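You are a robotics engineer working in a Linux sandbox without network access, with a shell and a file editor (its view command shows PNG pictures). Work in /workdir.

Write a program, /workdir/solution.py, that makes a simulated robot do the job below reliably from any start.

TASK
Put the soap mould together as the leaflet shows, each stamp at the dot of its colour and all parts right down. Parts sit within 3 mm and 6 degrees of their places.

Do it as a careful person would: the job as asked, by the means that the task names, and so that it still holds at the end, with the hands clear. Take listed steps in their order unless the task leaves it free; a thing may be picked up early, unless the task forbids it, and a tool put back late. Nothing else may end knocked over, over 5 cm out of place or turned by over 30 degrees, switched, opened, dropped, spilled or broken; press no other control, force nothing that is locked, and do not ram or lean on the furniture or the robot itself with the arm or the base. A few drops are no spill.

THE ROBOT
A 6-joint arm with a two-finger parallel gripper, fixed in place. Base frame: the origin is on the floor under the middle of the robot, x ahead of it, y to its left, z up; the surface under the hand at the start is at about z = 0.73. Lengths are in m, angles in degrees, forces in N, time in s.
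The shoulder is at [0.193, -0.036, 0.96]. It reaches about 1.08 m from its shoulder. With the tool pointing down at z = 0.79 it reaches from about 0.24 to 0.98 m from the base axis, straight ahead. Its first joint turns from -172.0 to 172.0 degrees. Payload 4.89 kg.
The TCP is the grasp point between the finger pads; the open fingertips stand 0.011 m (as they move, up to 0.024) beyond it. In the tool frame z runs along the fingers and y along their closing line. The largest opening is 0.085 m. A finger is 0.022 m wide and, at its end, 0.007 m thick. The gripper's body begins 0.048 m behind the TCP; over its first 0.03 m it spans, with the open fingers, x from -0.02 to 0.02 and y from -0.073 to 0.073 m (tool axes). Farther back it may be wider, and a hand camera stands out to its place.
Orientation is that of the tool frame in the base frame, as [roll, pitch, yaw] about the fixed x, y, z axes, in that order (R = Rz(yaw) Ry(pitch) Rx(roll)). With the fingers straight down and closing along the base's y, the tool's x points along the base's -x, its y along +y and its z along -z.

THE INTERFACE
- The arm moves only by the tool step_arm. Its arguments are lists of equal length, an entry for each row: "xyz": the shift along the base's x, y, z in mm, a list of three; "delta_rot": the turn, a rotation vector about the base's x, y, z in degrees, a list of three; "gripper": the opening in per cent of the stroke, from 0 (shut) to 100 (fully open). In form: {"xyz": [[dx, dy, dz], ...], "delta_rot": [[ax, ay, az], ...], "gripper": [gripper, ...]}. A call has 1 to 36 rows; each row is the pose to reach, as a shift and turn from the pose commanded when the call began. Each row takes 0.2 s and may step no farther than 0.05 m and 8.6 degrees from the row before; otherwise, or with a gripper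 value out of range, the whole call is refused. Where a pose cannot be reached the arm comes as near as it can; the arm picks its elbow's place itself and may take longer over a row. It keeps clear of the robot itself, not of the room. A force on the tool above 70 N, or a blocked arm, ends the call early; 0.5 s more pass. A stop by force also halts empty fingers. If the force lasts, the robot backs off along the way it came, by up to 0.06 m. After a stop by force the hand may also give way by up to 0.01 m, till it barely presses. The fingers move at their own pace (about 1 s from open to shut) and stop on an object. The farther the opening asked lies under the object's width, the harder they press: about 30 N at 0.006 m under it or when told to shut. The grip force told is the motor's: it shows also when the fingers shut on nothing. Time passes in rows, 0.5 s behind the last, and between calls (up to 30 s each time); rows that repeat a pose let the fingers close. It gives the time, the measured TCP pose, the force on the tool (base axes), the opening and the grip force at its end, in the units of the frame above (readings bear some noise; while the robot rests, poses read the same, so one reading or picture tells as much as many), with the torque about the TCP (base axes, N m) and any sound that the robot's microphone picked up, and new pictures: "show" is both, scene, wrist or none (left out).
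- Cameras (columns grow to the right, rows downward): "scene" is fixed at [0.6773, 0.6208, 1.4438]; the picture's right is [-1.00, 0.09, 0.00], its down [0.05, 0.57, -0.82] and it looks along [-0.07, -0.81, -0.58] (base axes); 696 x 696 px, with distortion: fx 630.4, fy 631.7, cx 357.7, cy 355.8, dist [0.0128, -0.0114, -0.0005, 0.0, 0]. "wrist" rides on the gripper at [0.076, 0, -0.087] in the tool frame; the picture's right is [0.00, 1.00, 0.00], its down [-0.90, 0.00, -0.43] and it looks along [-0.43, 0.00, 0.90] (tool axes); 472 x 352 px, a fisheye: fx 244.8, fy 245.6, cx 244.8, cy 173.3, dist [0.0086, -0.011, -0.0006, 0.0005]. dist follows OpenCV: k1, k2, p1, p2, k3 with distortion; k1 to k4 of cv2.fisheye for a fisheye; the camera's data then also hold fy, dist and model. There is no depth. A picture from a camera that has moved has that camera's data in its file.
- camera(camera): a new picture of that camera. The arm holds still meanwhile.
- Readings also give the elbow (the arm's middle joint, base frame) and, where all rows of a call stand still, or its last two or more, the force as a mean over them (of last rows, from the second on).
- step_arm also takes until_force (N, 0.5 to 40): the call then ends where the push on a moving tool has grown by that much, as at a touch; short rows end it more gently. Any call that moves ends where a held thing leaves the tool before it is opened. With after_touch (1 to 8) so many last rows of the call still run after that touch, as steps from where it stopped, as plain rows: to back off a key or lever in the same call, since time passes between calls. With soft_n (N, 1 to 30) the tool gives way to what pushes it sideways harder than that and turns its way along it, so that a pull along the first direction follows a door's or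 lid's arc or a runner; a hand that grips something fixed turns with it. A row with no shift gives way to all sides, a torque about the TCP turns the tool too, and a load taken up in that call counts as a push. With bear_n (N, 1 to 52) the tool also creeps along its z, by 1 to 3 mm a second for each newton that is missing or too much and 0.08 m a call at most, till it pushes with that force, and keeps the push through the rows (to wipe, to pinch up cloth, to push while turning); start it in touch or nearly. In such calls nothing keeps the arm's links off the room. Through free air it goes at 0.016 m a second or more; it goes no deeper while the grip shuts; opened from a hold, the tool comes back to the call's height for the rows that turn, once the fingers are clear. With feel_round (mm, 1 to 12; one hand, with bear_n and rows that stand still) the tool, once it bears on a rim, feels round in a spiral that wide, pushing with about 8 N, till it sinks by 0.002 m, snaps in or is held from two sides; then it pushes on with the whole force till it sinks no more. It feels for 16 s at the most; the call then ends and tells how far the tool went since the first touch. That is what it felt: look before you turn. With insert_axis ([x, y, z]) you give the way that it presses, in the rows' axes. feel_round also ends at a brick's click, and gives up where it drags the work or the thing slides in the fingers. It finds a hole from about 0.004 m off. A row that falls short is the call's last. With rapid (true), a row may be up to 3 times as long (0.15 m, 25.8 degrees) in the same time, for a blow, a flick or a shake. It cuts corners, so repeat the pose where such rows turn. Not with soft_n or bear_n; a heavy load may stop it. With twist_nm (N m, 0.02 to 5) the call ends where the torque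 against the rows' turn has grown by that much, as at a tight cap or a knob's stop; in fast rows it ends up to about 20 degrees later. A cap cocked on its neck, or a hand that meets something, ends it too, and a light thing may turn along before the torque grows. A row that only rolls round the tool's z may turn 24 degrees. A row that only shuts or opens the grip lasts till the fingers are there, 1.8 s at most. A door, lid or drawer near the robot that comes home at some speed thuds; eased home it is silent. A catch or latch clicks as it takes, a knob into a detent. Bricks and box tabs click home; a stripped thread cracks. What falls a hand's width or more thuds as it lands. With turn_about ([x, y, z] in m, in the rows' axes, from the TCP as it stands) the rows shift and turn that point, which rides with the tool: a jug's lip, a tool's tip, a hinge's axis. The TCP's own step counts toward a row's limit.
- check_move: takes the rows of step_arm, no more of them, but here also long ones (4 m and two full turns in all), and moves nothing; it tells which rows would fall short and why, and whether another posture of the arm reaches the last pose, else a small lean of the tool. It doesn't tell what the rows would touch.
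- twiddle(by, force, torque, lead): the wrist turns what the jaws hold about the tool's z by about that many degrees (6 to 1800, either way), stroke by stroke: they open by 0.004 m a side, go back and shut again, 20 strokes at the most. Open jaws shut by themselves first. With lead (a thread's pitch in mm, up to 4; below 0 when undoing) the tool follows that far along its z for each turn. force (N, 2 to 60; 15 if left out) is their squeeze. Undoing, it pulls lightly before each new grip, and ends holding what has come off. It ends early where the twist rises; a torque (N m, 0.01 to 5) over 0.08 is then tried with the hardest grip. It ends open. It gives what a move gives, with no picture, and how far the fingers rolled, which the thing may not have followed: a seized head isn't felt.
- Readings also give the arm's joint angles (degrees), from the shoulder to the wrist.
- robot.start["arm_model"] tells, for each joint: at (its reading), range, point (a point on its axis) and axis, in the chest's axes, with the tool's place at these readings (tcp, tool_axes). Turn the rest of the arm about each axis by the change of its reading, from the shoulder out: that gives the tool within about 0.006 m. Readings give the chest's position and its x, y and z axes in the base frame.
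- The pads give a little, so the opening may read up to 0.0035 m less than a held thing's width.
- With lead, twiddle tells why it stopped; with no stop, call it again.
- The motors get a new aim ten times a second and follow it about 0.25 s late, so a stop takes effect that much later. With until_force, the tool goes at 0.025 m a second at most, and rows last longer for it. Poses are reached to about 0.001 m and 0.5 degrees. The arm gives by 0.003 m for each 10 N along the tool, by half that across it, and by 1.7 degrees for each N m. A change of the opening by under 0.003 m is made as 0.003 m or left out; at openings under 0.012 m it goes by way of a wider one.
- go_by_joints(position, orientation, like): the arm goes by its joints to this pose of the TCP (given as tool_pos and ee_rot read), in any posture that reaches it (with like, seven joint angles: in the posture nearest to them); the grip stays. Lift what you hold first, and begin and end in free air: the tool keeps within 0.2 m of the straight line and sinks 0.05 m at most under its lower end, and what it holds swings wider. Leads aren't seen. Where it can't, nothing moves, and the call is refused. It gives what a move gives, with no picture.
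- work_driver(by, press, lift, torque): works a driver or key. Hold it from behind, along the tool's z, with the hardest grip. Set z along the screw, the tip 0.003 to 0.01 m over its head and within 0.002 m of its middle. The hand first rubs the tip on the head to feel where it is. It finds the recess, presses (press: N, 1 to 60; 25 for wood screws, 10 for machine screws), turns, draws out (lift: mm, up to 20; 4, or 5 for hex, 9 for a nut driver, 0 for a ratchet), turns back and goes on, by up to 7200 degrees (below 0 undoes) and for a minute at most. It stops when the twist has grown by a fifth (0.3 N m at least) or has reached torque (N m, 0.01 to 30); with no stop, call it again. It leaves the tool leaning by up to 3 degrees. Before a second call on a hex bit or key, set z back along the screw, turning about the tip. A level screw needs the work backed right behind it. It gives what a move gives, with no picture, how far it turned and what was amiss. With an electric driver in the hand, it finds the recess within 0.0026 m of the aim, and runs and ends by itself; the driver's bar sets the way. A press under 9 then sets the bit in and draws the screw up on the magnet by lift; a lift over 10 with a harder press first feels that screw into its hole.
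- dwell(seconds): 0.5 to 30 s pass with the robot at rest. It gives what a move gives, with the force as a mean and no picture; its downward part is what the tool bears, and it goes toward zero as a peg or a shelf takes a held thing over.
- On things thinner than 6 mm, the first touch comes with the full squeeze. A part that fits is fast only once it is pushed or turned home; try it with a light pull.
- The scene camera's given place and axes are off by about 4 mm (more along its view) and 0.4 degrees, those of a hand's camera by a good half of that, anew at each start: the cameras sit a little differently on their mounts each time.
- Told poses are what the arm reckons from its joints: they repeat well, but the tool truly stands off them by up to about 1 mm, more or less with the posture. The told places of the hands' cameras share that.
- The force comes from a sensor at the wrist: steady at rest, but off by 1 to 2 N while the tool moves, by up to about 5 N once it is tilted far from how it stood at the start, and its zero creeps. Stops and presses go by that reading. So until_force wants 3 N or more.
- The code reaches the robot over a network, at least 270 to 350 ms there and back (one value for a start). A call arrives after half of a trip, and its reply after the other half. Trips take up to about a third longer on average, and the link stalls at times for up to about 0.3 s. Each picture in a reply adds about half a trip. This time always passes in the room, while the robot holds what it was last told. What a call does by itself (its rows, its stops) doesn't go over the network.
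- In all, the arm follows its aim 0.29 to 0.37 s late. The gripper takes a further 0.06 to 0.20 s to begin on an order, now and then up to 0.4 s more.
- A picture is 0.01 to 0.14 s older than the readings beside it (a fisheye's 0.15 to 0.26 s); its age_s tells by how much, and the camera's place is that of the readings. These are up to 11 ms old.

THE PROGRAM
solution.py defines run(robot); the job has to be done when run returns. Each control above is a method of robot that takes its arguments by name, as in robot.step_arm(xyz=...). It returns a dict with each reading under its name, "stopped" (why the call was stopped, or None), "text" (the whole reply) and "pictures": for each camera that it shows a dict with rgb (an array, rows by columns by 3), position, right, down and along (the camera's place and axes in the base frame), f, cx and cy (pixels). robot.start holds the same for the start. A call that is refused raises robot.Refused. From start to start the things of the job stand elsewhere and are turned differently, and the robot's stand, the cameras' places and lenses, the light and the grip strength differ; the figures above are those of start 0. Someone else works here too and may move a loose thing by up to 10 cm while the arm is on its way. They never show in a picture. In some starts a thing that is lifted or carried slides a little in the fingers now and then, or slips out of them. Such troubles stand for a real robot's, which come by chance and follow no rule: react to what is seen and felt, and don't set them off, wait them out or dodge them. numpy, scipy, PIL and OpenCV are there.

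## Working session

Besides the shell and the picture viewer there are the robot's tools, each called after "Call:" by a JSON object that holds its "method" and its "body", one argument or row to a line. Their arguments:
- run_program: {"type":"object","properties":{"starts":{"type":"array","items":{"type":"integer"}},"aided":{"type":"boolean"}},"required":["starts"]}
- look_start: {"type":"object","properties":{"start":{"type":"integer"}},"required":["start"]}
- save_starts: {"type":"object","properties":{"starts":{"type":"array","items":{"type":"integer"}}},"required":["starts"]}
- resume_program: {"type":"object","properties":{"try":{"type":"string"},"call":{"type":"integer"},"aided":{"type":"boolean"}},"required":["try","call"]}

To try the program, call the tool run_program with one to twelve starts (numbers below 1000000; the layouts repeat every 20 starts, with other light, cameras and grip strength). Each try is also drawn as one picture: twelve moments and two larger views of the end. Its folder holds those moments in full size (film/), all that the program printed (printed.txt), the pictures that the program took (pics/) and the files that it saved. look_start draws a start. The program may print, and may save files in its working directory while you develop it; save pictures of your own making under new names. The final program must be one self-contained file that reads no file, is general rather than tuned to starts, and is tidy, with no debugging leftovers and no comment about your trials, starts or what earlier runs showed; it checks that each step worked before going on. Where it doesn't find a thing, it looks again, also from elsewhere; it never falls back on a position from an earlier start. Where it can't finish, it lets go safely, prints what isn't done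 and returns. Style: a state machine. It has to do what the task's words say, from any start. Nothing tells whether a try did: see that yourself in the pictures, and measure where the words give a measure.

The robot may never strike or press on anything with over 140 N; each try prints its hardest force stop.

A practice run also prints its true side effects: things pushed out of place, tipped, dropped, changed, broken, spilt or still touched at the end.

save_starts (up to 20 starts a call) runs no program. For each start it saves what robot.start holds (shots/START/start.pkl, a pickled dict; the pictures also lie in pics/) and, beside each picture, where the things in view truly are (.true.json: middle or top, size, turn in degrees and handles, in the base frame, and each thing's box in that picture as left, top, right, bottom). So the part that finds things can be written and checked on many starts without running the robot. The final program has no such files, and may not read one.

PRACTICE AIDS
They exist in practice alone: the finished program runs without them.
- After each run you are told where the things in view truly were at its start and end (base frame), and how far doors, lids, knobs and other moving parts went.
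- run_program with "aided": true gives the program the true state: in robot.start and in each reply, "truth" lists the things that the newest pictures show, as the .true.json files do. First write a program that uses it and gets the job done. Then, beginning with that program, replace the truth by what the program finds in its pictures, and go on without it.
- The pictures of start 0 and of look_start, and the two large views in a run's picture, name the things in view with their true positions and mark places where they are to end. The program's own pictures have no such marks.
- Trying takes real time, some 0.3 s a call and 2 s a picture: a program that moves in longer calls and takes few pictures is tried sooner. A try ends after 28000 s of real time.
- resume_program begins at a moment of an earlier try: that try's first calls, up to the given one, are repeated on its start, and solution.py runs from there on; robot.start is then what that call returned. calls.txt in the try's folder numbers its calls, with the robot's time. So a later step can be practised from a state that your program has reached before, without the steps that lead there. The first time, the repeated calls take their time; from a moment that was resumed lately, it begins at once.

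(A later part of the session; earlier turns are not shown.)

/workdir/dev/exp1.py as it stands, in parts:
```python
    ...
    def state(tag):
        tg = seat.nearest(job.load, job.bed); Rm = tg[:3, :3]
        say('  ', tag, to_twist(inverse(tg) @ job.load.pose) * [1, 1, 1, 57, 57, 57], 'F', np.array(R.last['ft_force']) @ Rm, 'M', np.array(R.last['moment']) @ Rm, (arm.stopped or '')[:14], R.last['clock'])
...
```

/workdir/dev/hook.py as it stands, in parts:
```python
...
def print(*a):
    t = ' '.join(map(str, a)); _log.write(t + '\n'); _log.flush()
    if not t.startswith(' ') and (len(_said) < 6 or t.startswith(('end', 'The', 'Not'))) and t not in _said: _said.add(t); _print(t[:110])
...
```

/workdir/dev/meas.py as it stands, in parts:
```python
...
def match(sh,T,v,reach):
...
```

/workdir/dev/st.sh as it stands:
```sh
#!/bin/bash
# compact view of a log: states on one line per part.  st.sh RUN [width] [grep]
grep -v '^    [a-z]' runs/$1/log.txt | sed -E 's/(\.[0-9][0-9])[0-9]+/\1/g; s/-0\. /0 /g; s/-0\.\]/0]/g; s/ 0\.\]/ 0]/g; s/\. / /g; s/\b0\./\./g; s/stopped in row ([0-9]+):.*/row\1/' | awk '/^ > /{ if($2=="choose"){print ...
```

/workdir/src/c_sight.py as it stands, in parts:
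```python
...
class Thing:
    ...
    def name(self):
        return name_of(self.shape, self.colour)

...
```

```bash
cd /workdir; for s in 20 21 22 23 24 25 27 28 29; do echo "== $s"; awk '/^ > insert/{if(l)print l; l=$11" "substr($12,1,1)":"} /^   in /{l=l" "$2} /^   sits/{gsub(/[][]/,""); l=l" sits "$2" "$3} END{print l}' runs/014_start$s/log.txt | tr '\n' '|' ; echo; done
```

```text
== 20
purple s: -0.2 sits 0.34 -0.18|yellow s: 0.3 sits 0.48 -0.16|pink s: 5.4 2.2 1.4 1.7 sits 0.77 0.18|green s: 3.2 0.8 sits 0.16 -1.12|long w: 2.0 1.8 2.3 1.9 sits 0.47 0.27|long w: 2.5 -0.3 sits 0.52 -0.22|pin : -0.8 sits 0.4 -1.36|pin : -2.5 sits 1.04 -1.71|pin : 0.2 sits 0.56 -0.27|pin : 1.1 sits 0.86 -1.06|short w: 0.8 sits 1.23 0.17|short w: 0.8 sits 1. 0.01|divider : 0.1 sits 0.09 -0.28|divider : -0.1 sits 0.64 0.39|divider : -0.3 sits 0.58 0.19|yoke : -3.7 sits 0.24 -1.59|yoke : 2.7 sits 1.2 -2.49|
== 21
pink s: 0.4 sits 0.2 -0.11|green s: 0.3 sits 0.37 -0.88|purple s: -0.3 sits 0.22 -0.51|yellow s: 0.2 sits 0.51 0.18|long w: 1.5 1.2 sits 0.35 0.11|long w: 2.5 -0.7 sits 0.46 0.09|pin : -1.3 sits 0.21 0.16|pin : -0.3 sits 0.98 0.02|pin : -1.0 sits 0.22 -0.49|pin : -0.4 sits 0.36 -0.7|short w: -0.1 sits 1.36 0.01|short w: 36.4 -2.3 sits 0.56 -0.62|divider : 0.3 sits 0.9 -0.67|divider : 0.2 sits 0.62 -0.01|divider : 1.1 sits 0.94 0.12|yoke : -1.0 sits 0.52 -1.92|yoke : -0.1 sits 0.62 -0.34|
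== 22
green s: 3.7 0.6 sits 0.19 -1.28|yellow s: 1.8 1.3 0.6 sits 0.5 0.44|purple s: 0.7 sits 0.4 -0.35|pink s: 1.0 sits 0.58 -0.02|long w: 3.1 0.2 sits 0.75 1.43|long w: 2.3 -0.3 sits 0.72 1.38|pin : 0.6 sits 0.14 -0.24|pin : 54.8 16.1 1.0 sits 0.83 0.17|pin : -0.2 sits 0.23 0.22|pin : -1.2 sits 1.9 -0.16|short w: -0.6 sits 0.54 -0.36|short w: -0.1 sits 0.92 -1.24|divider : 39.1 9.4 1.7 sits 0.79 -0.53|divider : -0.2 sits 0.99 -0.52|divider : -0.2 sits 1.17 -1.04|yoke : 12.0 -2.5 sits 0.42 -1.52|yoke : 1.9 sits 0.56 -2.56|
== 23
yellow s: 0.9 sits 0.09 -0.3|purple s: 3.4 2.3 2.1 2.2 sits 0.05 -0.75|pink s: 1.2 sits 0.28 -0.48|green s: 6.9 6.7 6.3 6.3|green s: 7.6|green s: 0.2 sits 0.37 -0.16|long w: 3.5 0.4 sits 0.36 -0.39|long w: 3.4 0.8 sits 0.76 0.56|pin : 0.1 sits 0.58 -0.54|pin : 53.7 54.2 54.4 54.0 54.4 54.0 54.1 54.1 53.8 53.5 34.0 31.6 30.3 27.1 sits 0.25 -1.47|pin : -0.2 sits 0.74 -0.25|pin : -0.7 sits 0.11 -1.47|short w: 0.5 sits 0.59 -1.6|short w: 2.1 sits 0.63 0.18|divider : 0.4 sits 0.37 -0.87|divider : 1.7 sits 0.59 0.69|divider : -0.2 sits 0.36 0.38|yoke : -2.8 sits 0.45 -1.76|yoke : 0.3 sits 1.03 -1.57 sits 3.34 1.66|
== 24
pink s: 5.7 8.2|pink s: 0.1 sits 0.3 -0.01|green s: 2.4 1.9 2.0 1.9 sits 1.1 -1.76|yellow s: 5.9 3.5 4.4 4.1|yellow s: -0.7 sits 0.19 0.44|purple s: -0.1 sits 0.52 -0.34|long w: 4.6 1.2 sits 0.61 0.25|long w: 3.1 1.4 1.4 1.2 sits 0.38 -0.32|pin : -0.9 sits 0.88 -0.71|pin : 0.5 sits 0.57 -0.38|pin : -1.3 sits 0.29 -1.39|pin : -0.7 sits 0.44 -1.22|short w: -2.3 sits 1. 0.27|short w: -0.7 sits 0.98 1.06|divider : -1.1 sits 0.41 -0.25|divider : -0.7 sits 0.5 0.4|divider : -0.2 sits 1.15 0.29|yoke : 24.9|yoke : 0.1 sits 0.37 -0.83|yoke : 0.2 sits 0.78 -1.51 sits 1.3 0.59 sits 0.52 0.23|
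== 25
pink s: 0.9 sits 0.61 0.36|green s: 2.8 2.7 2.5 2.1 sits 0.26 -0.48|purple s: -0.5 sits 0.48 0.09|yellow s: 0.8 sits 0.3 0.97|long w: 3.6 0.7 sits 0.61 0.04|long w: 2.9 1.9 0.6 sits 0.18 0.47|pin : 52.6 29.9 7.3 4.2 sits 4.13 0.15|pin : -0.9 sits 0.72 -1.2|pin : 52.8 -1.6 sits 0.6 0.24|pin : 54.4 -0.0 sits 0.47 -0.12|
== 27
yellow s: 3.7 -0.7 sits 0.34 0.32|green s: 8.0 5.1 7.7|green s: 2.3 -0.2 sits 0.55 0.17|purple s: -0.0 sits 0.22 -0.29|pink s: 5.7 5.7 6.8 7.4|pink s: 9.6 sits 0.69 0.36|long w: 3.5 -0.5 sits 0.65 -0.24|long w: 0.4 sits 0.19 -0.11|pin : -1.1 sits 0.16 0.86|pin : -1.9 sits 0.81 -0.77|pin : -0.6 sits 0.32 -0.13|pin : -2.1 sits 1.14 -0.6|short w: -0.1 sits 1.11 0.28|short w: 1.0 sits 1.24 0.32|divider : -1.0 sits 0.58 0.27|divider : -0.2 sits 0.5 0.53|divider : -0.5 sits 1.11 1.24|yoke : -0.3 sits 0.35 0.07|yoke : 0.8 sits 0.73 -1.83|
== 28
green s: 3.0 3.1 3.1 2.4 sits 0.61 -1.12|purple s: 0.0 sits 0.52 0.05|yellow s: 0.5 sits 0.22 0.78|pink s: -2.4 sits 1.96 0.41|long w: 2.9 2.6 0.0 sits 0.35 0.56|long w: 3.1 -0.4 sits 0.84 0.28|pin : -1.1 sits 0.24 0.5|pin : -0.9 sits 0.22 0.35|pin : -0.9 sits 0.48 -0.23|pin : 1.3 sits 0.08 -0.09|short w: -2.1 sits 0.38 1.22|short w: 37.2 0.3 sits 1.1 0.47|divider : 2.1 sits 0.53 0.77|divider : -0.3 sits 0.41 0.33|divider : 0.5 sits 0.53 0.76|yoke : 2.1 sits 0.61 -1.41|yoke : 0.1 sits 0.43 -1.53 sits 2.01 -1.|
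== 29
yellow s: 0.9 sits 0.46 0.07|purple s: 2.3 1.9 3.4 3.3|purple s: -0.6 sits 0.16 -0.55|green s: 1.3 0.4 sits 0.68 -0.25|pink s: 1.3 0.9 sits 0.45 0.16|long w: 3.6 0.3 sits 0.69 -2.25|long w: 4.8 0.6 sits 0.62 0.02|pin : -0.4 sits 0.28 -0.8|pin : -1.4 sits 0.33 0.15|pin : -0.3 sits 0.28 -0.27|pin : -0.5 sits 0.07 0.06|short w: 1.3 sits 0.61 -0.01|short w: -0.6 sits 0.44 0.54|divider : 1.4 sits 0.49 -0.77|divider : 45.4 46.0 45.1 45.6 46.7 47.5 47.4 47.4 47.4 47.7 47.6 46.3 47.9 48.1|divider : 30.8 31.7 32.1 32.5 32.5 31.9 32.4 32.1 34.4 32.7 33.0 33.1 32.5 32.8 33.7 34.2 35.6 35.7 35.2 35.5 33.1 32.9 32.8 32.6 35.5 35.8 35.2 35.5|divider : 33.4 32.9 32.3 30.9 30.3 30.7 31.0 29.3 31.5 31.2 30.5 30.4 32.6 30.8 32.2 32.9 35.6 34.0 33.9 33.4 28.6 28.7 28.6 27.1 sits 1.64 0.43|divider : 40.4 0.3 sits 1.59 2.31|divider : 0.8 sits 0.73 0.48|yoke : 1.4 sits 0.67 -0.86|yoke : 0.4 sits 0.49 -1.15 sits 3.01 6.3 sits 4.54 1.95 sits 3.12 -0.45 sits 3.89 42.43 sits 4.31 0.46|
```

```bash
cd /workdir; cat > /tmp/q.py <<'E'
import re,glob,numpy as np
for f in sorted(glob.glob('runs/014_start*/log.txt')):
    out=[];state=name='';lean=''
    for l in open(f):
        if l.startswith(' >'): w=l.split(); state=w[1]; name=' '.join(w[10:]); call=w[3]
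        if l.startswith('   plan'): lean=l.split('lean')[1].split()[0 if not l.split('lean')[1].split()[0]=='[' else 1].strip('[.')
        m=re.match(r'   (held|HELD) (\S+) \[(.*)\]',l)
        if m and state in('carry','line_up','set_down'):
            v=np.array(m[3].split(),float)
            if np.abs(v).max()>1.5: out.append(f"{name[:7]} {state[:4]}{call} L{lean} {m[1][0]}{m[2]} {v[0]:g},{v[1]:g},{v[2]:g}")
    print(f[9:16],' | '.join(out))
E
python3 /tmp/q.py | cut -c1-1300
```

```text
start20 purple  carr45 L0 h1.01 -0.6,1.7,-1.7 | pink st line109 L0 h0.77 -3.7,2.5,6.9 | long wa line315 L60 h0.98 -1.2,2.8,0 | short w line456 L0 h0.85 0.4,3.1,-0.7 | short w line456 L0 h0.97 -0.4,1.6,0.5 | yoke line625 L8 h0.86 -0,3.2,-1.7
start21 long wa line195 L0 h1.0 -0.2,3.8,-2 | long wa line195 L0 h1.02 0.1,2,1.6 | divider line748 L45 h0.99 0.5,-0.6,-2.7 | yoke carr775 L9 h0.88 -0.3,-2,0.3 | yoke line777 L9 h0.79 0.3,4.1,-1.3 | yoke line777 L9 h0.82 -0.6,2.5,0.2
start22 short w line420 L12 h0.74 -0.3,-0.1,1.6 | divider carr447 L0 H0.62 -2.2,-0.4,0.4 | yoke carr539 L0 h0.82 -1.1,2.7,-1.4 | yoke line541 L0 h0.86 -0.6,1.9,0.1
start23 yellow  line49 L0 h1.08 0.1,-0.2,-1.9 | purple  line80 L0 h1.08 0.1,-0.3,-2.1 | green s line152 L11 H0.75 -1.6,3.2,-3.6 | green s line152 L11 H0.69 -6.2,1.9,7.7 | green s carr170 L11 h0.86 7.3,-2.6,-6.4 | green s line173 L11 H0.88 -1.1,1.8,-1.1 | green s line173 L11 H0.65 -6.1,1.5,7.7 | green s carr181 L11 h1.03 3.6,-6.9,4.3 | green s set_184 L11 h0.96 -0.6,1.9,-2.4 | pin carr327 L14 h0.77 0.5,2.8,-0.4 | yoke carr690 L0 h0.92 -1.2,1.8,2.1 | yoke line692 L0 h0.82 -0.6,2.2,-2.4 | yoke carr719 L15 h0.93 0.7,-1.8,1.3 | yoke set_722 L15 h1.0 -0.2,2.1,0.3
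start24 pink st line49 L0 H0.65 -3.4,-0.5,-0.1 | pink st carr60 L0 h0.97 0.9,2.1,7.6 | green s carr114 L0 h1.0 0.2,-0.2,5 | green s line117 L0 h1.05 0.1,-0.3,-1.7 | yellow  line158 L0 h1.05 0.7,-1.2,1.6 | yellow  carr200 L0 h0.96 -0.5,0.7,-1.8 | yellow  line203 L0 h0.93 0,0,1.9 | yoke line626 L0 h0.84 -1.2,-2.7,0.9 | yoke line626 L0 h0.76 -2.9,-1.9,-0.4 | yoke set_637 L0 h0.9 1.2,-2,0.7 | yoke carr657 L0 h0.78 0.4,-1.9,-0.4
start25 green s carr76 L9 h1.04 0.3,-1,-1.7 | green s line79 L9 h1.09 0.2,-0.6,-1.9 | yellow  line151 L0 h0.9 -0.5,1.1,-2.1 | pin carr247 L14 h0.86 1.9,1.2,0.3
start26 pink st line137 L23 h0.75 -3.7,2.3,6.3
start27 yellow  carr87 L0 h1.0 -1,2,-1.7 | green s line123 L0 h0.74 -4.1,1,7.8 | green s line140 L0 h0.74 0.5,-1.9,3.2 | green s line140 L0 H0.88 -0.9,2.3,-3.7 | pink st set_205 L17 h1.07 -1.2,2.4,-2.1 | pink st carr225 L0 h0.99 0.5,-1.5,2.4 | pink st line228 L0 h0.77 -3.7,0.8,8.2 | yoke carr717 L0 h0.97 -0.2,-1.7,1
start28 green s line49 L0 h0.97 0.1,-0.5,-2.1 | pink st line152 L30 H0.88 -0.3,0.9,-1.6 | pink st line152 L30 H0.77 -1.4,3.9,-6.4 | pin line304 L0 h0.74 -0,0.3,1.8 | yoke line536 L9 h0.88 -0.9,2.7,-1
start29 purple  carr76 L0 h1.01 0.9,-1.7,-0.7 | purple  carr140 L0 h0.95 -0.5,0.8,-2.1 | purple  line143 L0 h1.05 -0.2,0.8,3.2 | divider carr660 L0 H0.68 -0.5,6.7,-10.2 | divider line662 L0 h0.81 -1.7,-0.1,-0.2 | divider line662 L0 h0.82 -1.8,0,-0.3 | divider carr722 L0 H0.51 -2.3,5.5,-10.4 | divider carr729 L0 H0.42 -2,5.4,-10.3 | divider line987 L45 h1.0 -0.2,-0.5,-2.1
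```

```bash
cd /workdir; dev/st.sh 014_start25 1000 'sit right|not where' | head -3; dev/st.sh 014_start26 330 'long w' | head -4; grep -B8 -A1 -h "pick: the pin is not" runs/014_start2{1,7,9}/log.txt | grep -E "inspect |pick" | cut -c1-80
```

```text
[choo 235] costs [2.3 2.2 2.2 2.2][insp 235]pin  inspect .72 [570 -696 779.] [-.01 .24 .97] plan 2.5 seat lean [14 0][pick 239] grip 16.8 18.0 [-.4 .2 .3 .7 .2 0][lift 245][carr 247] held .86 [1.9 1.2 .3][line 249] HELD .7 [0 0 -.7] bed .74 [.2 -.3 .1] held .72 [.2 -.2 -.2] bed .75 [.2 .3 0][inse 253] HELD .68 [-.2 .2 1.9] bed .75 [0 -.3 0] in 52.6 [-2 .1 -.3] held .73 [0 0 .3] bed .73 [.2 .2 0] in 29.9 [-1.5 -1.1 .2] held .74 [-.2 .4 .2] bed .71 [.4 .3 .2] in 7.3 [.1 .4 -.5] in 4.2 [.7 .2 .2][veri 266] bed .76 [-.3 -.1 0] verify .53 sits [4.13 .15 0] verify: the pin may not sit right[insp 270]pin  bed .78 [-.1 .2 0] inspect .32 [757 -341 797.] [0 .99 .1] plan 9.6 seat lean [54 30.][pick 274] pick: the pin is not where it was[reco 279][surv 280] bed .74 [-.1 -.2 -.1] found 2 17
[choo 366] costs [4.3 2.2][insp 366]pin  POOR .0 inspect .0 [511 -755 785.] [0 .68 .74] inspect: the pin is not where it was[reco 374][surv 374] bed .73 [.1 .6 .2] found 2 16

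[choo 214] costs [.5 99][insp 214]long w inspect .76 [957 -69 764.] [0 0 1.] plan .5 seat lean [0 0][pick 218] grip 16.0 16.0 [-.3 .1 .2 -.1 .1 .3][lift 224][carr 226] held .99 [.1 .9 .1][line 229] held 1.02 [.1 -1.1 -.3] bed .91 [.2 .3 0] held 1.06 [.1 -1 -.4] bed .85 [.1 .1 -.1][inse 233] held 1.06 [0 -.3 -.7] bed .87 [0 -.2 0
[choo 252] costs [99][insp 252]long w inspect .58 [1050 10 745.] [-.03 .99 -.12] inspect: no way to take the long wall[reco 256][surv 256] bed .73 [-.1 0 .1] found 2 17
[choo 280] costs [99][insp 280]long w inspect .55 [1050 10 745.] [-.03 .99 -.13] inspect: no way to take the long wall[reco 284][surv 285] bed .7 [.2 0 -.1] found 2 17
[choo 309] costs [36.2][insp 309]long w inspect .57 [1050 10 744.] [-.03 .99 -.12] inspect: no way to take the long wall[reco 313][surv 314] bed .75 [0 .1 0] found 2 17
 > inspect call 270 pic 96 t 558 cpu 44 pin
   inspect 0.67 [ 479. -709.  778.] [-0. -0.  1.]
 > pick call 274 pic 98 t 572 cpu 46 pin
pick: the pin is not where it was
 > inspect call 383 pic 136 t 808 cpu 55 pin
   inspect 0.68 [ 427. -627.  778.] [-0. -0.  1.]
 > pick call 387 pic 138 t 824 cpu 57 pin
pick: the pin is not where it was
 > inspect call 444 pic 157 t 911 cpu 77 pin
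   inspect 0.65 [ 574. -621.  778.] [-0. -0.  1.]
 > pick call 448 pic 159 t 921 cpu 79 pin
pick: the pin is not where it was
```

View /workdir/runs/014_start25/film.png

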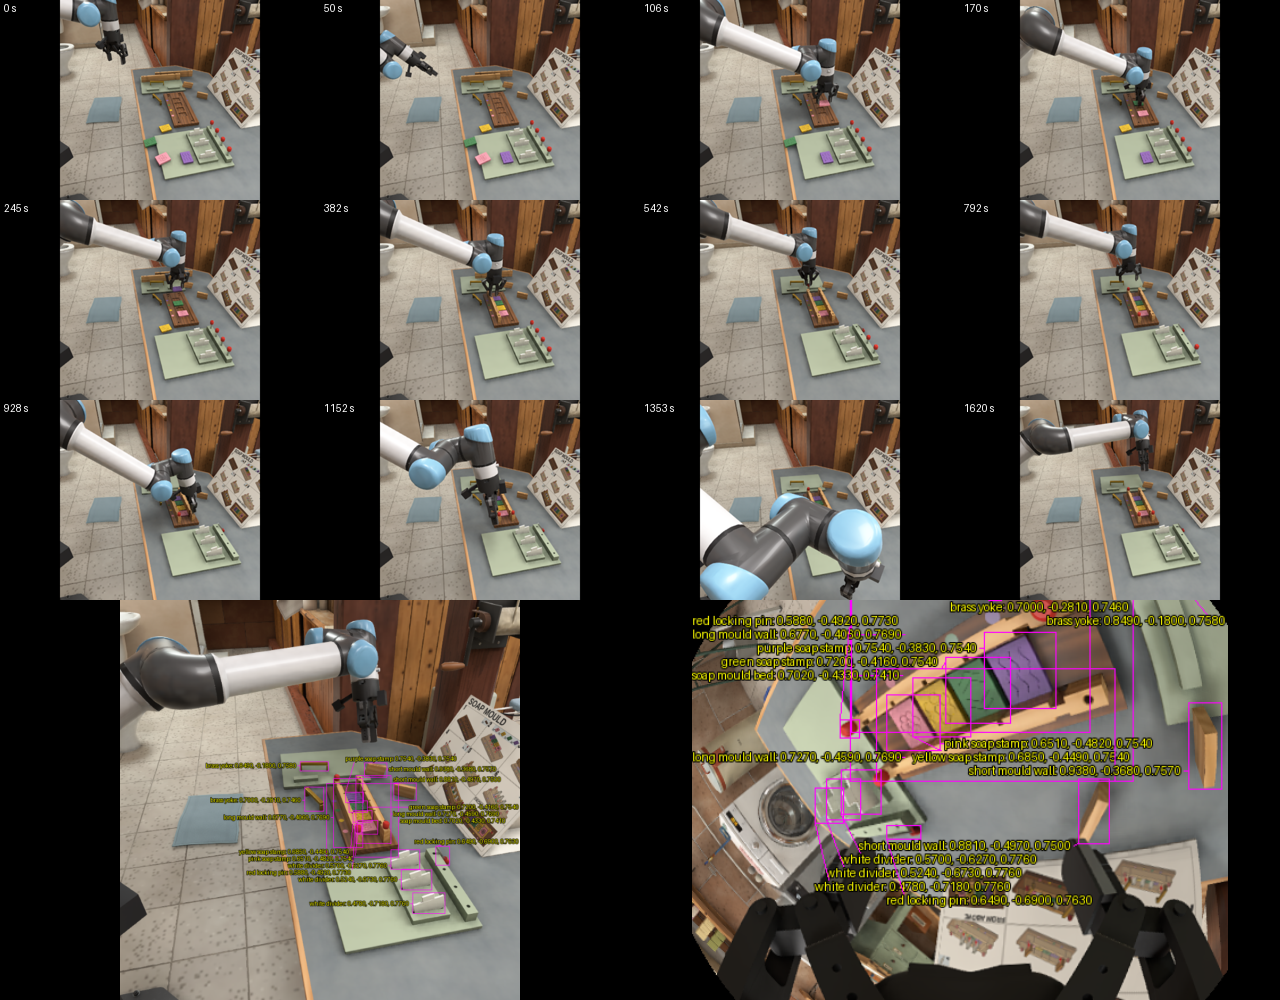

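```bash
cd /workdir; dev/st.sh 014_start25 620 'pin' | cut -c1-620 | head -9; grep -A12 "call 374" runs/014_start25/log.txt | cut -c1-130 | head -30; grep -n "pin red" runs/014_start25/log.txt | cut -c1-130 | head -20; sed -n '230,250p' runs/014_start25/calls.txt | tr '\n' ';'
```

```text
[choo 32] costs [2.4 2.2 3.3 2.2][insp 32]pink s inspect .56 [353 -548 751.] [0 -.16 .99] plan 2.4 seat lean [9 0][pick 36] grip 54.0 53.9 [-.3 .9 .2 0 -.2 -.2][lift 43][carr 45] held 1.07 [-.2 .3 1.2][line 48] held 1.06 [.3 -.3 -.1] bed .86 [-.4 -.4 0] held .87 [.1 -.1 .1] bed .85 [.2 0 0][inse 52] held .95 [-.1 .4 -.7] bed .83 [-.1 .1 0] in .9 [-.2 .7 -.2][veri 57] bed .83 [0 -.1 0] verify .78 sits [.61 .36 .04]
[choo 235] costs [2.3 2.2 2.2 2.2][insp 235]pin  inspect .72 [570 -696 779.] [-.01 .24 .97] plan 2.5 seat lean [14 0][pick 239] grip 16.8 18.0 [-.4 .2 .3 .7 .2 0][lift 245][carr 247] held .86 [1.9 1.2 .3][line 249] HELD .7 [0 0 -.7] bed .74 [.2 -.3 .1] held .72 [.2 -.2 -.2] bed .75 [.2 .3 0][inse 253] HELD .68 [-.2 .2 1.9] bed .75 [0 -.3 0] in 52.6 [-2 .1 -.3] held .73 [0 0 .3] bed .73 [.2 .2 0] in 29.9 [-1.5 -1.1 .2] held .74 [-.2 .4 .2] bed .71 [.4 .3 .2] in 7.3 [.1 .4 -.5] in 4.2 [.7 .2 .2][veri 266] bed .76 [-.3 -.1 0] verify .53 sits [4.13 .15 0] verify: the pin may not sit right[insp 270]pin  bed .78 [-.1 .
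[choo 305] costs [3.8 -91.4 2.3 2.4][insp 305]pin  bed .77 [.2 -.1 0] POOR .3 inspect .61 [784 -329 783.] [-.14 .52 .84] plan 4.1 seat lean [19 15.][pick 313] grip 16.8 16.7 [.3 -.2 0 0 -1.4 -.2][lift 319][carr 321] held .83 [-.3 .4 -.7][line 323] held .85 [-.3 .3 -.2] bed .78 [-.5 .5 .1] held .85 [.3 -.3 .2] bed .79 [-.2 0 -.1][inse 327] in -.9 [1.2 -.9 -.1][veri 332] bed .78 [.1 -.3 0] verify .84 sits [.72 -1.2 0]
[choo 336] costs [4.3 2.2 2.2][insp 336]pin  inspect .6 [562 -752 778.] [0 .22 .98] plan 2.4 seat lean [12 0][pick 340] grip 16.8 18.0 [-.3 .3 .3 .1 -.4 -.1][lift 346][carr 348] held .77 [-.2 1.4 .8][line 350] held .83 [.1 -.2 -.5] bed .79 [.8 -.5 -.1] held .88 [-.2 .2 -.5] bed .78 [-.3 .2 0][inse 354] held .85 [.2 -.3 .9] bed .76 [0 -.3 0] in 52.8 [-1.6 .7 -.3] in -1.6 [.3 -.5 0][veri 362] bed .72 [-.2 0 0] verify .82 sits [.6 .24 0]
[choo 366] costs [4.3 2.2][insp 366]pin  POOR .0 inspect .0 [511 -755 785.] [0 .68 .74] inspect: the pin is not where it was[reco 374][surv 374] bed .73 [.1 .6 .2] found 2 16
[choo 398] costs [3.6][insp 398]pin  inspect .54 [527 -789 778.] [0 0 1.] plan 4.1 seat lean [15 15.][pick 402] grip 16.8 16.7 [.3 .5 -.3 .6 .8 -.5][lift 408][carr 410] held 1.04 [0 0 -.3][line 412] held .97 [.1 -.2 -.4] bed .85 [-.5 0 -.1] held .97 [.3 -.6 -.6] bed .83 [.3 -.2 0][inse 416] held .99 [.1 -.1 .7] bed .8 [-.4 -.1 0] in 54.4 [.9 1.1 -.1] in -.0 [-.9 0 .1][veri 424] bed .84 [0 .1 0] verify .67 sits [.47 -.12 0]
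[choo 428] choose: no pin is in sight[reco 428][surv 428] bed .79 [.2 .1 0] found 2 16
[choo 452] choose: no pin is in sight[reco 452][surv 452] bed .79 [.1 -.1 0] found 2 16
[choo 476] choose: no pin is in sight[reco 476][surv 476] bed .77 [0 -.1 0] found 2 16
 > recover call 374 pic 134 t 812 cpu 75 
 > survey call 374 pic 134 t 812 cpu 75 
   bed 0.73 [0.1 0.6 0.2]
    pin red 862 0.68 credit 0.25 fresh 0.5 [1236.9  -403.75  797.46] [-0.01  1.   -0.05] 2
    pin red 862 0.76 credit 0.22 fresh 0.45 [1246.57 -420.12  782.21] [-0.    0.98 -0.2 ] 2
    pin red 938 0.41 credit 0.06 fresh 0.13 [1182.46 -174.71  772.16] [0.02 0.65 0.76] 3
    pin red 938 0.41 credit 0.07 fresh 0.28 [1201.9  -137.44  768.29] [0.04 0.68 0.73] 3
    pin red 48 0.35 credit 0.16 fresh -0.02 [ 680.99 -494.49  761.9 ] [ 0.08  0.98 -0.16] 5
    pin red 79 0.17 credit 0.01 fresh -0.12 [1026.    -47.81  792.81] [-0.07  0.52  0.85] 5
    pin red 79 0.14 credit 0.03 fresh -0.08 [1073.    -81.76  795.65] [0.01 0.62 0.79] 4
    pin red 862 0.57 credit 0.3 fresh 0.37 [1207.72 -407.98  795.03] [0.01 0.9  0.44] 2
    pin red 862 0.64 credit 0.25 fresh 0.43 [1225.65 -413.73  795.22] [-0.    0.99 -0.15] 2
    pin red 938 0.4 credit 0.08 fresh 0.17 [1192.71 -136.42  761.22] [0.1  0.78 0.62] 3
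    pin red 938 0.4 credit 0.05 fresh 0.22 [1179.04 -174.9   780.12] [-0.05  0.48  0.88] 3
234:    pin red 1607 0.47 credit 0.14 fresh 0.12 [1108.64 -452.59  791.47] [-0.    0.99  0.1 ] 2
235:    pin red 1607 0.48 credit 0.17 fresh 0.12 [1114.03 -475.74  774.46] [-0.07  0.63  0.77] 2
236:    pin red 511 0.34 credit 0.1 fresh 0.21 [1186.99 -120.87  760.77] [0.05 0.68 0.73] 3
237:    pin red 511 0.41 credit 0.06 fresh -0.11 [1220.06 -146.84  738.96] [0.01 0.98 0.2 ] 3
238:    pin red 51 0.91 credit 0.73 fresh 0.86 [ 560.72 -747.38  780.45] [0.01 0.06 1.  ] 5
239:    pin red 51 0.9 credit 0.72 fresh 0.86 [ 560.73 -747.36  780.52] [0.04 0.05 1.  ] 5
240:    pin red 1607 0.51 credit 0.09 fresh 0.16 [1119.63 -477.55  780.36] [0.04 0.52 0.85] 2
241:    pin red 1607 0.46 credit 0.2 fresh 0.19 [1121.63 -484.85  775.02] [0.03 0.73 0.68] 2
242:    pin red 511 0.34 credit 0.06 fresh -0.19 [1210.02 -151.36  743.31] [-0.01  0.97  0.25] 3
243:    pin red 511 0.43 credit 0.06 fresh -0.1 [1215.16 -148.59  741.14] [0.   0.99 0.13] 3
244:    pin red 138 0.29 credit 0.06 fresh 0.15 [1078.6    12.38  792.28] [-0.01  0.64  0.77] 2
245:    pin red 138 0.29 credit 0.07 fresh 0.27 [1081.07   -3.39  803.6 ] [-0.    0.93  0.36] 2
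246:    pin red 48 0.29 credit 0.01 fresh 0.12 [ 696.03 -476.39  759.3 ] [0.04 0.96 0.27] 5
253:    pin red 2340 0.62 credit 0.32 fresh 0.59 [1158.08 -404.09  778.89] [0.07 0.79 0.6 ] 2
254:    pin red 2340 0.73 credit 0.37 fresh 0.69 [1180.6  -414.43  765.52] [-0.01  0.9  -0.43] 2
255:    pin red 292 0.44 credit 0.1 fresh 0.19 [ 676.93 -492.61  757.17] [-0.    0.99 -0.12] 3
256:    pin red 112 0.95 credit 0.51 fresh 0.98 [ 782.55 -329.52  781.83] [-0.08  0.49  0.87] 4
257:    pin red 112 0.91 credit 0.27 fresh 0.9 [ 794.84 -332.74  806.8 ] [ 0.01  0.99 -0.17] 4
309:    pin red 862 0.68 credit 0.25 fresh 0.5 [1236.9  -403.75  797.46] [-0.01  1.   -0.05] 2
310:    pin red 862 0.76 credit 0.22 fresh 0.45 [1246.57 -420.12  782.21] [-0.    0.98 -0.2 ] 2
230 469.0 s step_arm;231 469.3 s camera;232 470.6 s step_arm;233 472.8 s step_arm;234 474.1 s step_arm;235 474.4 s camera;236 483.1 s step_arm;237 483.4 s camera;238 486.3 s step_arm;239 486.6 s camera;240 490.8 s step_arm;241 493.8 s step_arm;242 494.1 s camera;243 497.7 s step_arm;244 498.0 s camera;245 500.2 s step_arm;246 502.8 s step_arm;247 504.4 s step_arm;248 504.7 s camera;249 509.5 s step_arm;250 509.8 s camera;
```

```bash
cd /workdir; dev/st.sh 014_start29 1500 'divider' | sed -E 's/ (held|HELD) [0-9.]+ \[[^]]*\] bed [0-9.]+ \[[^]]*\] in ([0-9.]+) \[[^]]*\]/ i\2/g' | cut -c1-1100 | head -7; dev/st.sh 014_start24 1500 'yoke' | head -1| cut -c1-1200
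```

```text
[choo 618] costs [.1 .1 .1][insp 618]divider  inspect .87 [545 -537 770.] [0 0 1.] plan .1 seat lean [0 0][pick 622] grip 4.0 4.1 [-.4 -.1 .3 0 -.2 -.1][lift 629][carr 631] held .77 [-.1 .5 0][line 633] held .94 [.2 -.4 -.1] bed .77 [.7 -.4 0] held .97 [-.2 -.7 1.3] bed .79 [-.5 .2 0][inse 637] in 1.4 [.1 .3 0][veri 642] bed .77 [.1 0 0] verify .62 sits [.49 -.77 .07]
[choo 647] costs [.1 .1][insp 647]divider  inspect .79 [500 -583 769.] [0 0 1.] plan .1 seat lean [0 0][pick 651] grip 4.0 4.1 [-.3 .2 -.4 -.3 .2 -.2][lift 658][carr 660] HELD .68 [-.5 6.7 -10.2][line 662] held .81 [-1.7 -.1 -.2] bed .75 [.6 .2 0] held .82 [-1.8 0 -.3] bed .73 [-.2 -.1 .1][inse 666] i45.4 i46.0 i45.1 i45.6 i46.7 i47.5 i47.4 i47.4 i47.4 i47.7 i47.6 i46.3 i47.9 i48.1 insert: the divider does not go into its seat[reco 715][carr 716] held .86 [-1 -.6 .5][set_ 719] held 1.0 [-1.1 -.2 -.4] set_down: the place is not free (row4[reco 721][carr 722] HELD .51 [-2.3 5.5 -10.4][set_ 726] HELD .38 [1 .4 .3] set_down: the place is not free (row4[reco 728][carr 729] HELD .42 [-2 5.4 -10.3][set_ 732] 
[choo 771] costs [.3 29.4][insp 771]divider  inspect .79 [455 -631 764.] [.01 .19 .98] plan .8 seat lean [11 0][pick 775] grip 4.0 4.1 [-.4 -.1 .3 .4 0 .1][lift 782][carr 784] held .82 [0 -.2 .1][line 786] held .94 [.5 -.9 .5] bed .79 [-.2 -.1 0] held .93 [-.1 -.7 .1] bed .76 [-.2 0 0][inse 790] i30.8 i31.7 i32.1 i32.5 i32.5 i31.9 i32.4 i32.1 i34.4 i32.7 i33.0 i33.1 i32.5 i32.8 i33.7 i34.2 i35.6 i35.7 i35.2 held .99 [.1 -.3 -.2] bed .72 
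[choo 971] costs [27.7][insp 971]divider  inspect .8 [549 -266 732.] [-1 0 0] plan 28.5 seat lean [45 45.][pick 975] grip 24.0 25.9 [-.8 .9 .2 0 0 -.5][lift 983][carr 985] held 1.06 [-.3 .2 .8][line 987] held 1.0 [-.2 -.5 -2.1] bed .56 [.5 -.8 -.2] held .78 [0 0 0] bed .52 [-.1 .1 -.1][inse 991] i40.4 in .3 [.4 -.8 -.1][veri 999] bed .66 [0 0 0] verify .2 verify: the divider may not sit right[insp 1004]divider  bed .69 [-.1 .2 0] inspect .47 [737 -321 781.] [.07 -.04 1] sits [1.59 2.31 4.86] plan .4 seat lean [5 0][pick 1008] grip 4.0 4.3 [0 .9 -.3 .3 .2 -.2][lift 1014][carr 1016] held .78 [-.6 -.4 .3][line 1018] held 1.05 [-.1 .2 .1] bed .62 [-.1 1.2 .1] held 1.05 [-.1 .3 .1] bed .58 [-.4 .2 -.1][inse 1022] in .8 [.1 0 .1][veri 1027] bed .64 [-.1 -.8 .1] verify .79 sits [.73 .48 .02]
[choo 1063] costs [20.6][insp 1063]yoke  inspect .64 [937 -311 736.] [1 0 0] plan 20.5 TABLE lean [30 60.][pick 1067] grip 10.0 10.1 [-.5 -.1 0 -.2 .2 0][lift 1074][carr 1076] held .97 [-.2 .8 -.1][set_ 1080] held 1.04 [-.5 1.2 1.2] down .0[insp 1085]yoke  inspect .58 [606 -201 777.] [0 1 0] plan 9.7 TABLE lean [60 30.][pick 1091] route [554.5 -208.7 896] [544.67 -186.24 802.15] 10 20.99 87 84 [25 63] [25 26 27] [-56 15 121 125 49 -135 -51 53 144 251 58 -21.] pick: no free way[reco 1092][surv 1092] bed .73 [0 .4 0] seat green stamp None .6 seat short wall None .38 seat divider None .62 seat divider None .4 found 2 17
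[choo 1117] costs [9.2][insp 1117]yoke  inspect .59 [607 -202 776.] [0 1 0] plan 9.2 TABLE lean [60 30.][pick 1121] route [556.2 -211.2 904.1] [544.94 -188.14 801.81] 10 21.01 86 85 [21 62] [21 22 23] [-35 11 130 169 94 68 -52 53 144 250 57 -22.] pick: no free way[reco 1122][surv 1122] bed .71 [-.1 -.2 0] seat divider None .39 found 2 17
[choo 1198][fina 1198] bed .71 [.2 0 .1] seat green stamp None .47 seat short wall None .45 seat short wall None .25 the short wall may not sit right seat divider None .55 seat divider None .45 final_check: the mould may not be complete
[choo 611] costs [4.1 2.1][insp 611]yoke  inspect .57 [890 -394 746.] [0 0 1.] plan 3.5 seat lean [0 0][pick 615] grip 12.0 11.9 [0 -.2 .2 -.1 -.1 .3][lift 622][carr 624] held .95 [-.2 .5 -.1][line 626] held .84 [-1.2 -2.7 .9] bed .81 [.3 -.1 .1] held .76 [-2.9 -1.9 -.4] bed .74 [-.3 .1 -.1][inse 630] HELD .72 [.2 .9 -10.5] bed .73 [-.4 .2 .1] in 24.9 [.3 3.6 -.1] insert: row 1 steps farther than a row can; nothing moved[reco 633][carr 634] held .89 [-.2 .4 -.1][set_ 637] held .9 [1.2 -2 .7] down 5.9[insp 642]yoke  inspect .62 [582 -257 746.] [0 0 1.] plan 2.0 seat lean [0 0][pick 648] grip 12.0 11.9 [0 -.4 -.2 .1 -.4 .3][lift 655][carr 657] held .78 [.4 -1.9 -.4][line 659] held 1.03 [-.4 1.1 .1] bed .77 [.9 -.3 -.1] held 1.0 [0 .3 .2] bed .78 [0 .1 0][inse 663] in .1 [0 -.2 -.2][veri 667] bed .73 [-.4 .1 0] verify .71 sits [.37 -.83 .12]
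```

```bash
cd /workdir; wc -l src/*.py dev/*.py; df -h . | tail -1; free -m
```

```text
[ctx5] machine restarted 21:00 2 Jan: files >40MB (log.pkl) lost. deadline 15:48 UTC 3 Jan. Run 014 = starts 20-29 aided
    97 src/a_geometry.py
   171 src/b_shapes.py
   293 src/c_sight.py
   190 src/d_arm.py
   104 src/e_kit.py
   283 src/f_find.py
   323 src/g_plan.py
   552 src/h_job.py
    33 dev/base.py
     7 dev/build.py
    41 dev/colours.py
    50 dev/data.py
     7 dev/ed.py
    39 dev/exp1.py
    77 dev/fake.py
    27 dev/geo.py
    43 dev/hook.py
     5 dev/lib.py
    83 dev/logs.py
    84 dev/meas.py
     7 dev/mklay.py
    10 dev/mont.py
    31 dev/restore.py
    53 dev/shape0.py
    24 dev/t1.py
    27 dev/t2.py
    24 dev/t_find.py
     4 dev/t_plan.py
  2689 total
/dev/vda        252G  1.8G   80G   3% /
               total        used        free      shared  buff/cache   available
Mem:            3984         242        3811          13         109        3742
Swap:              0           0           0
```

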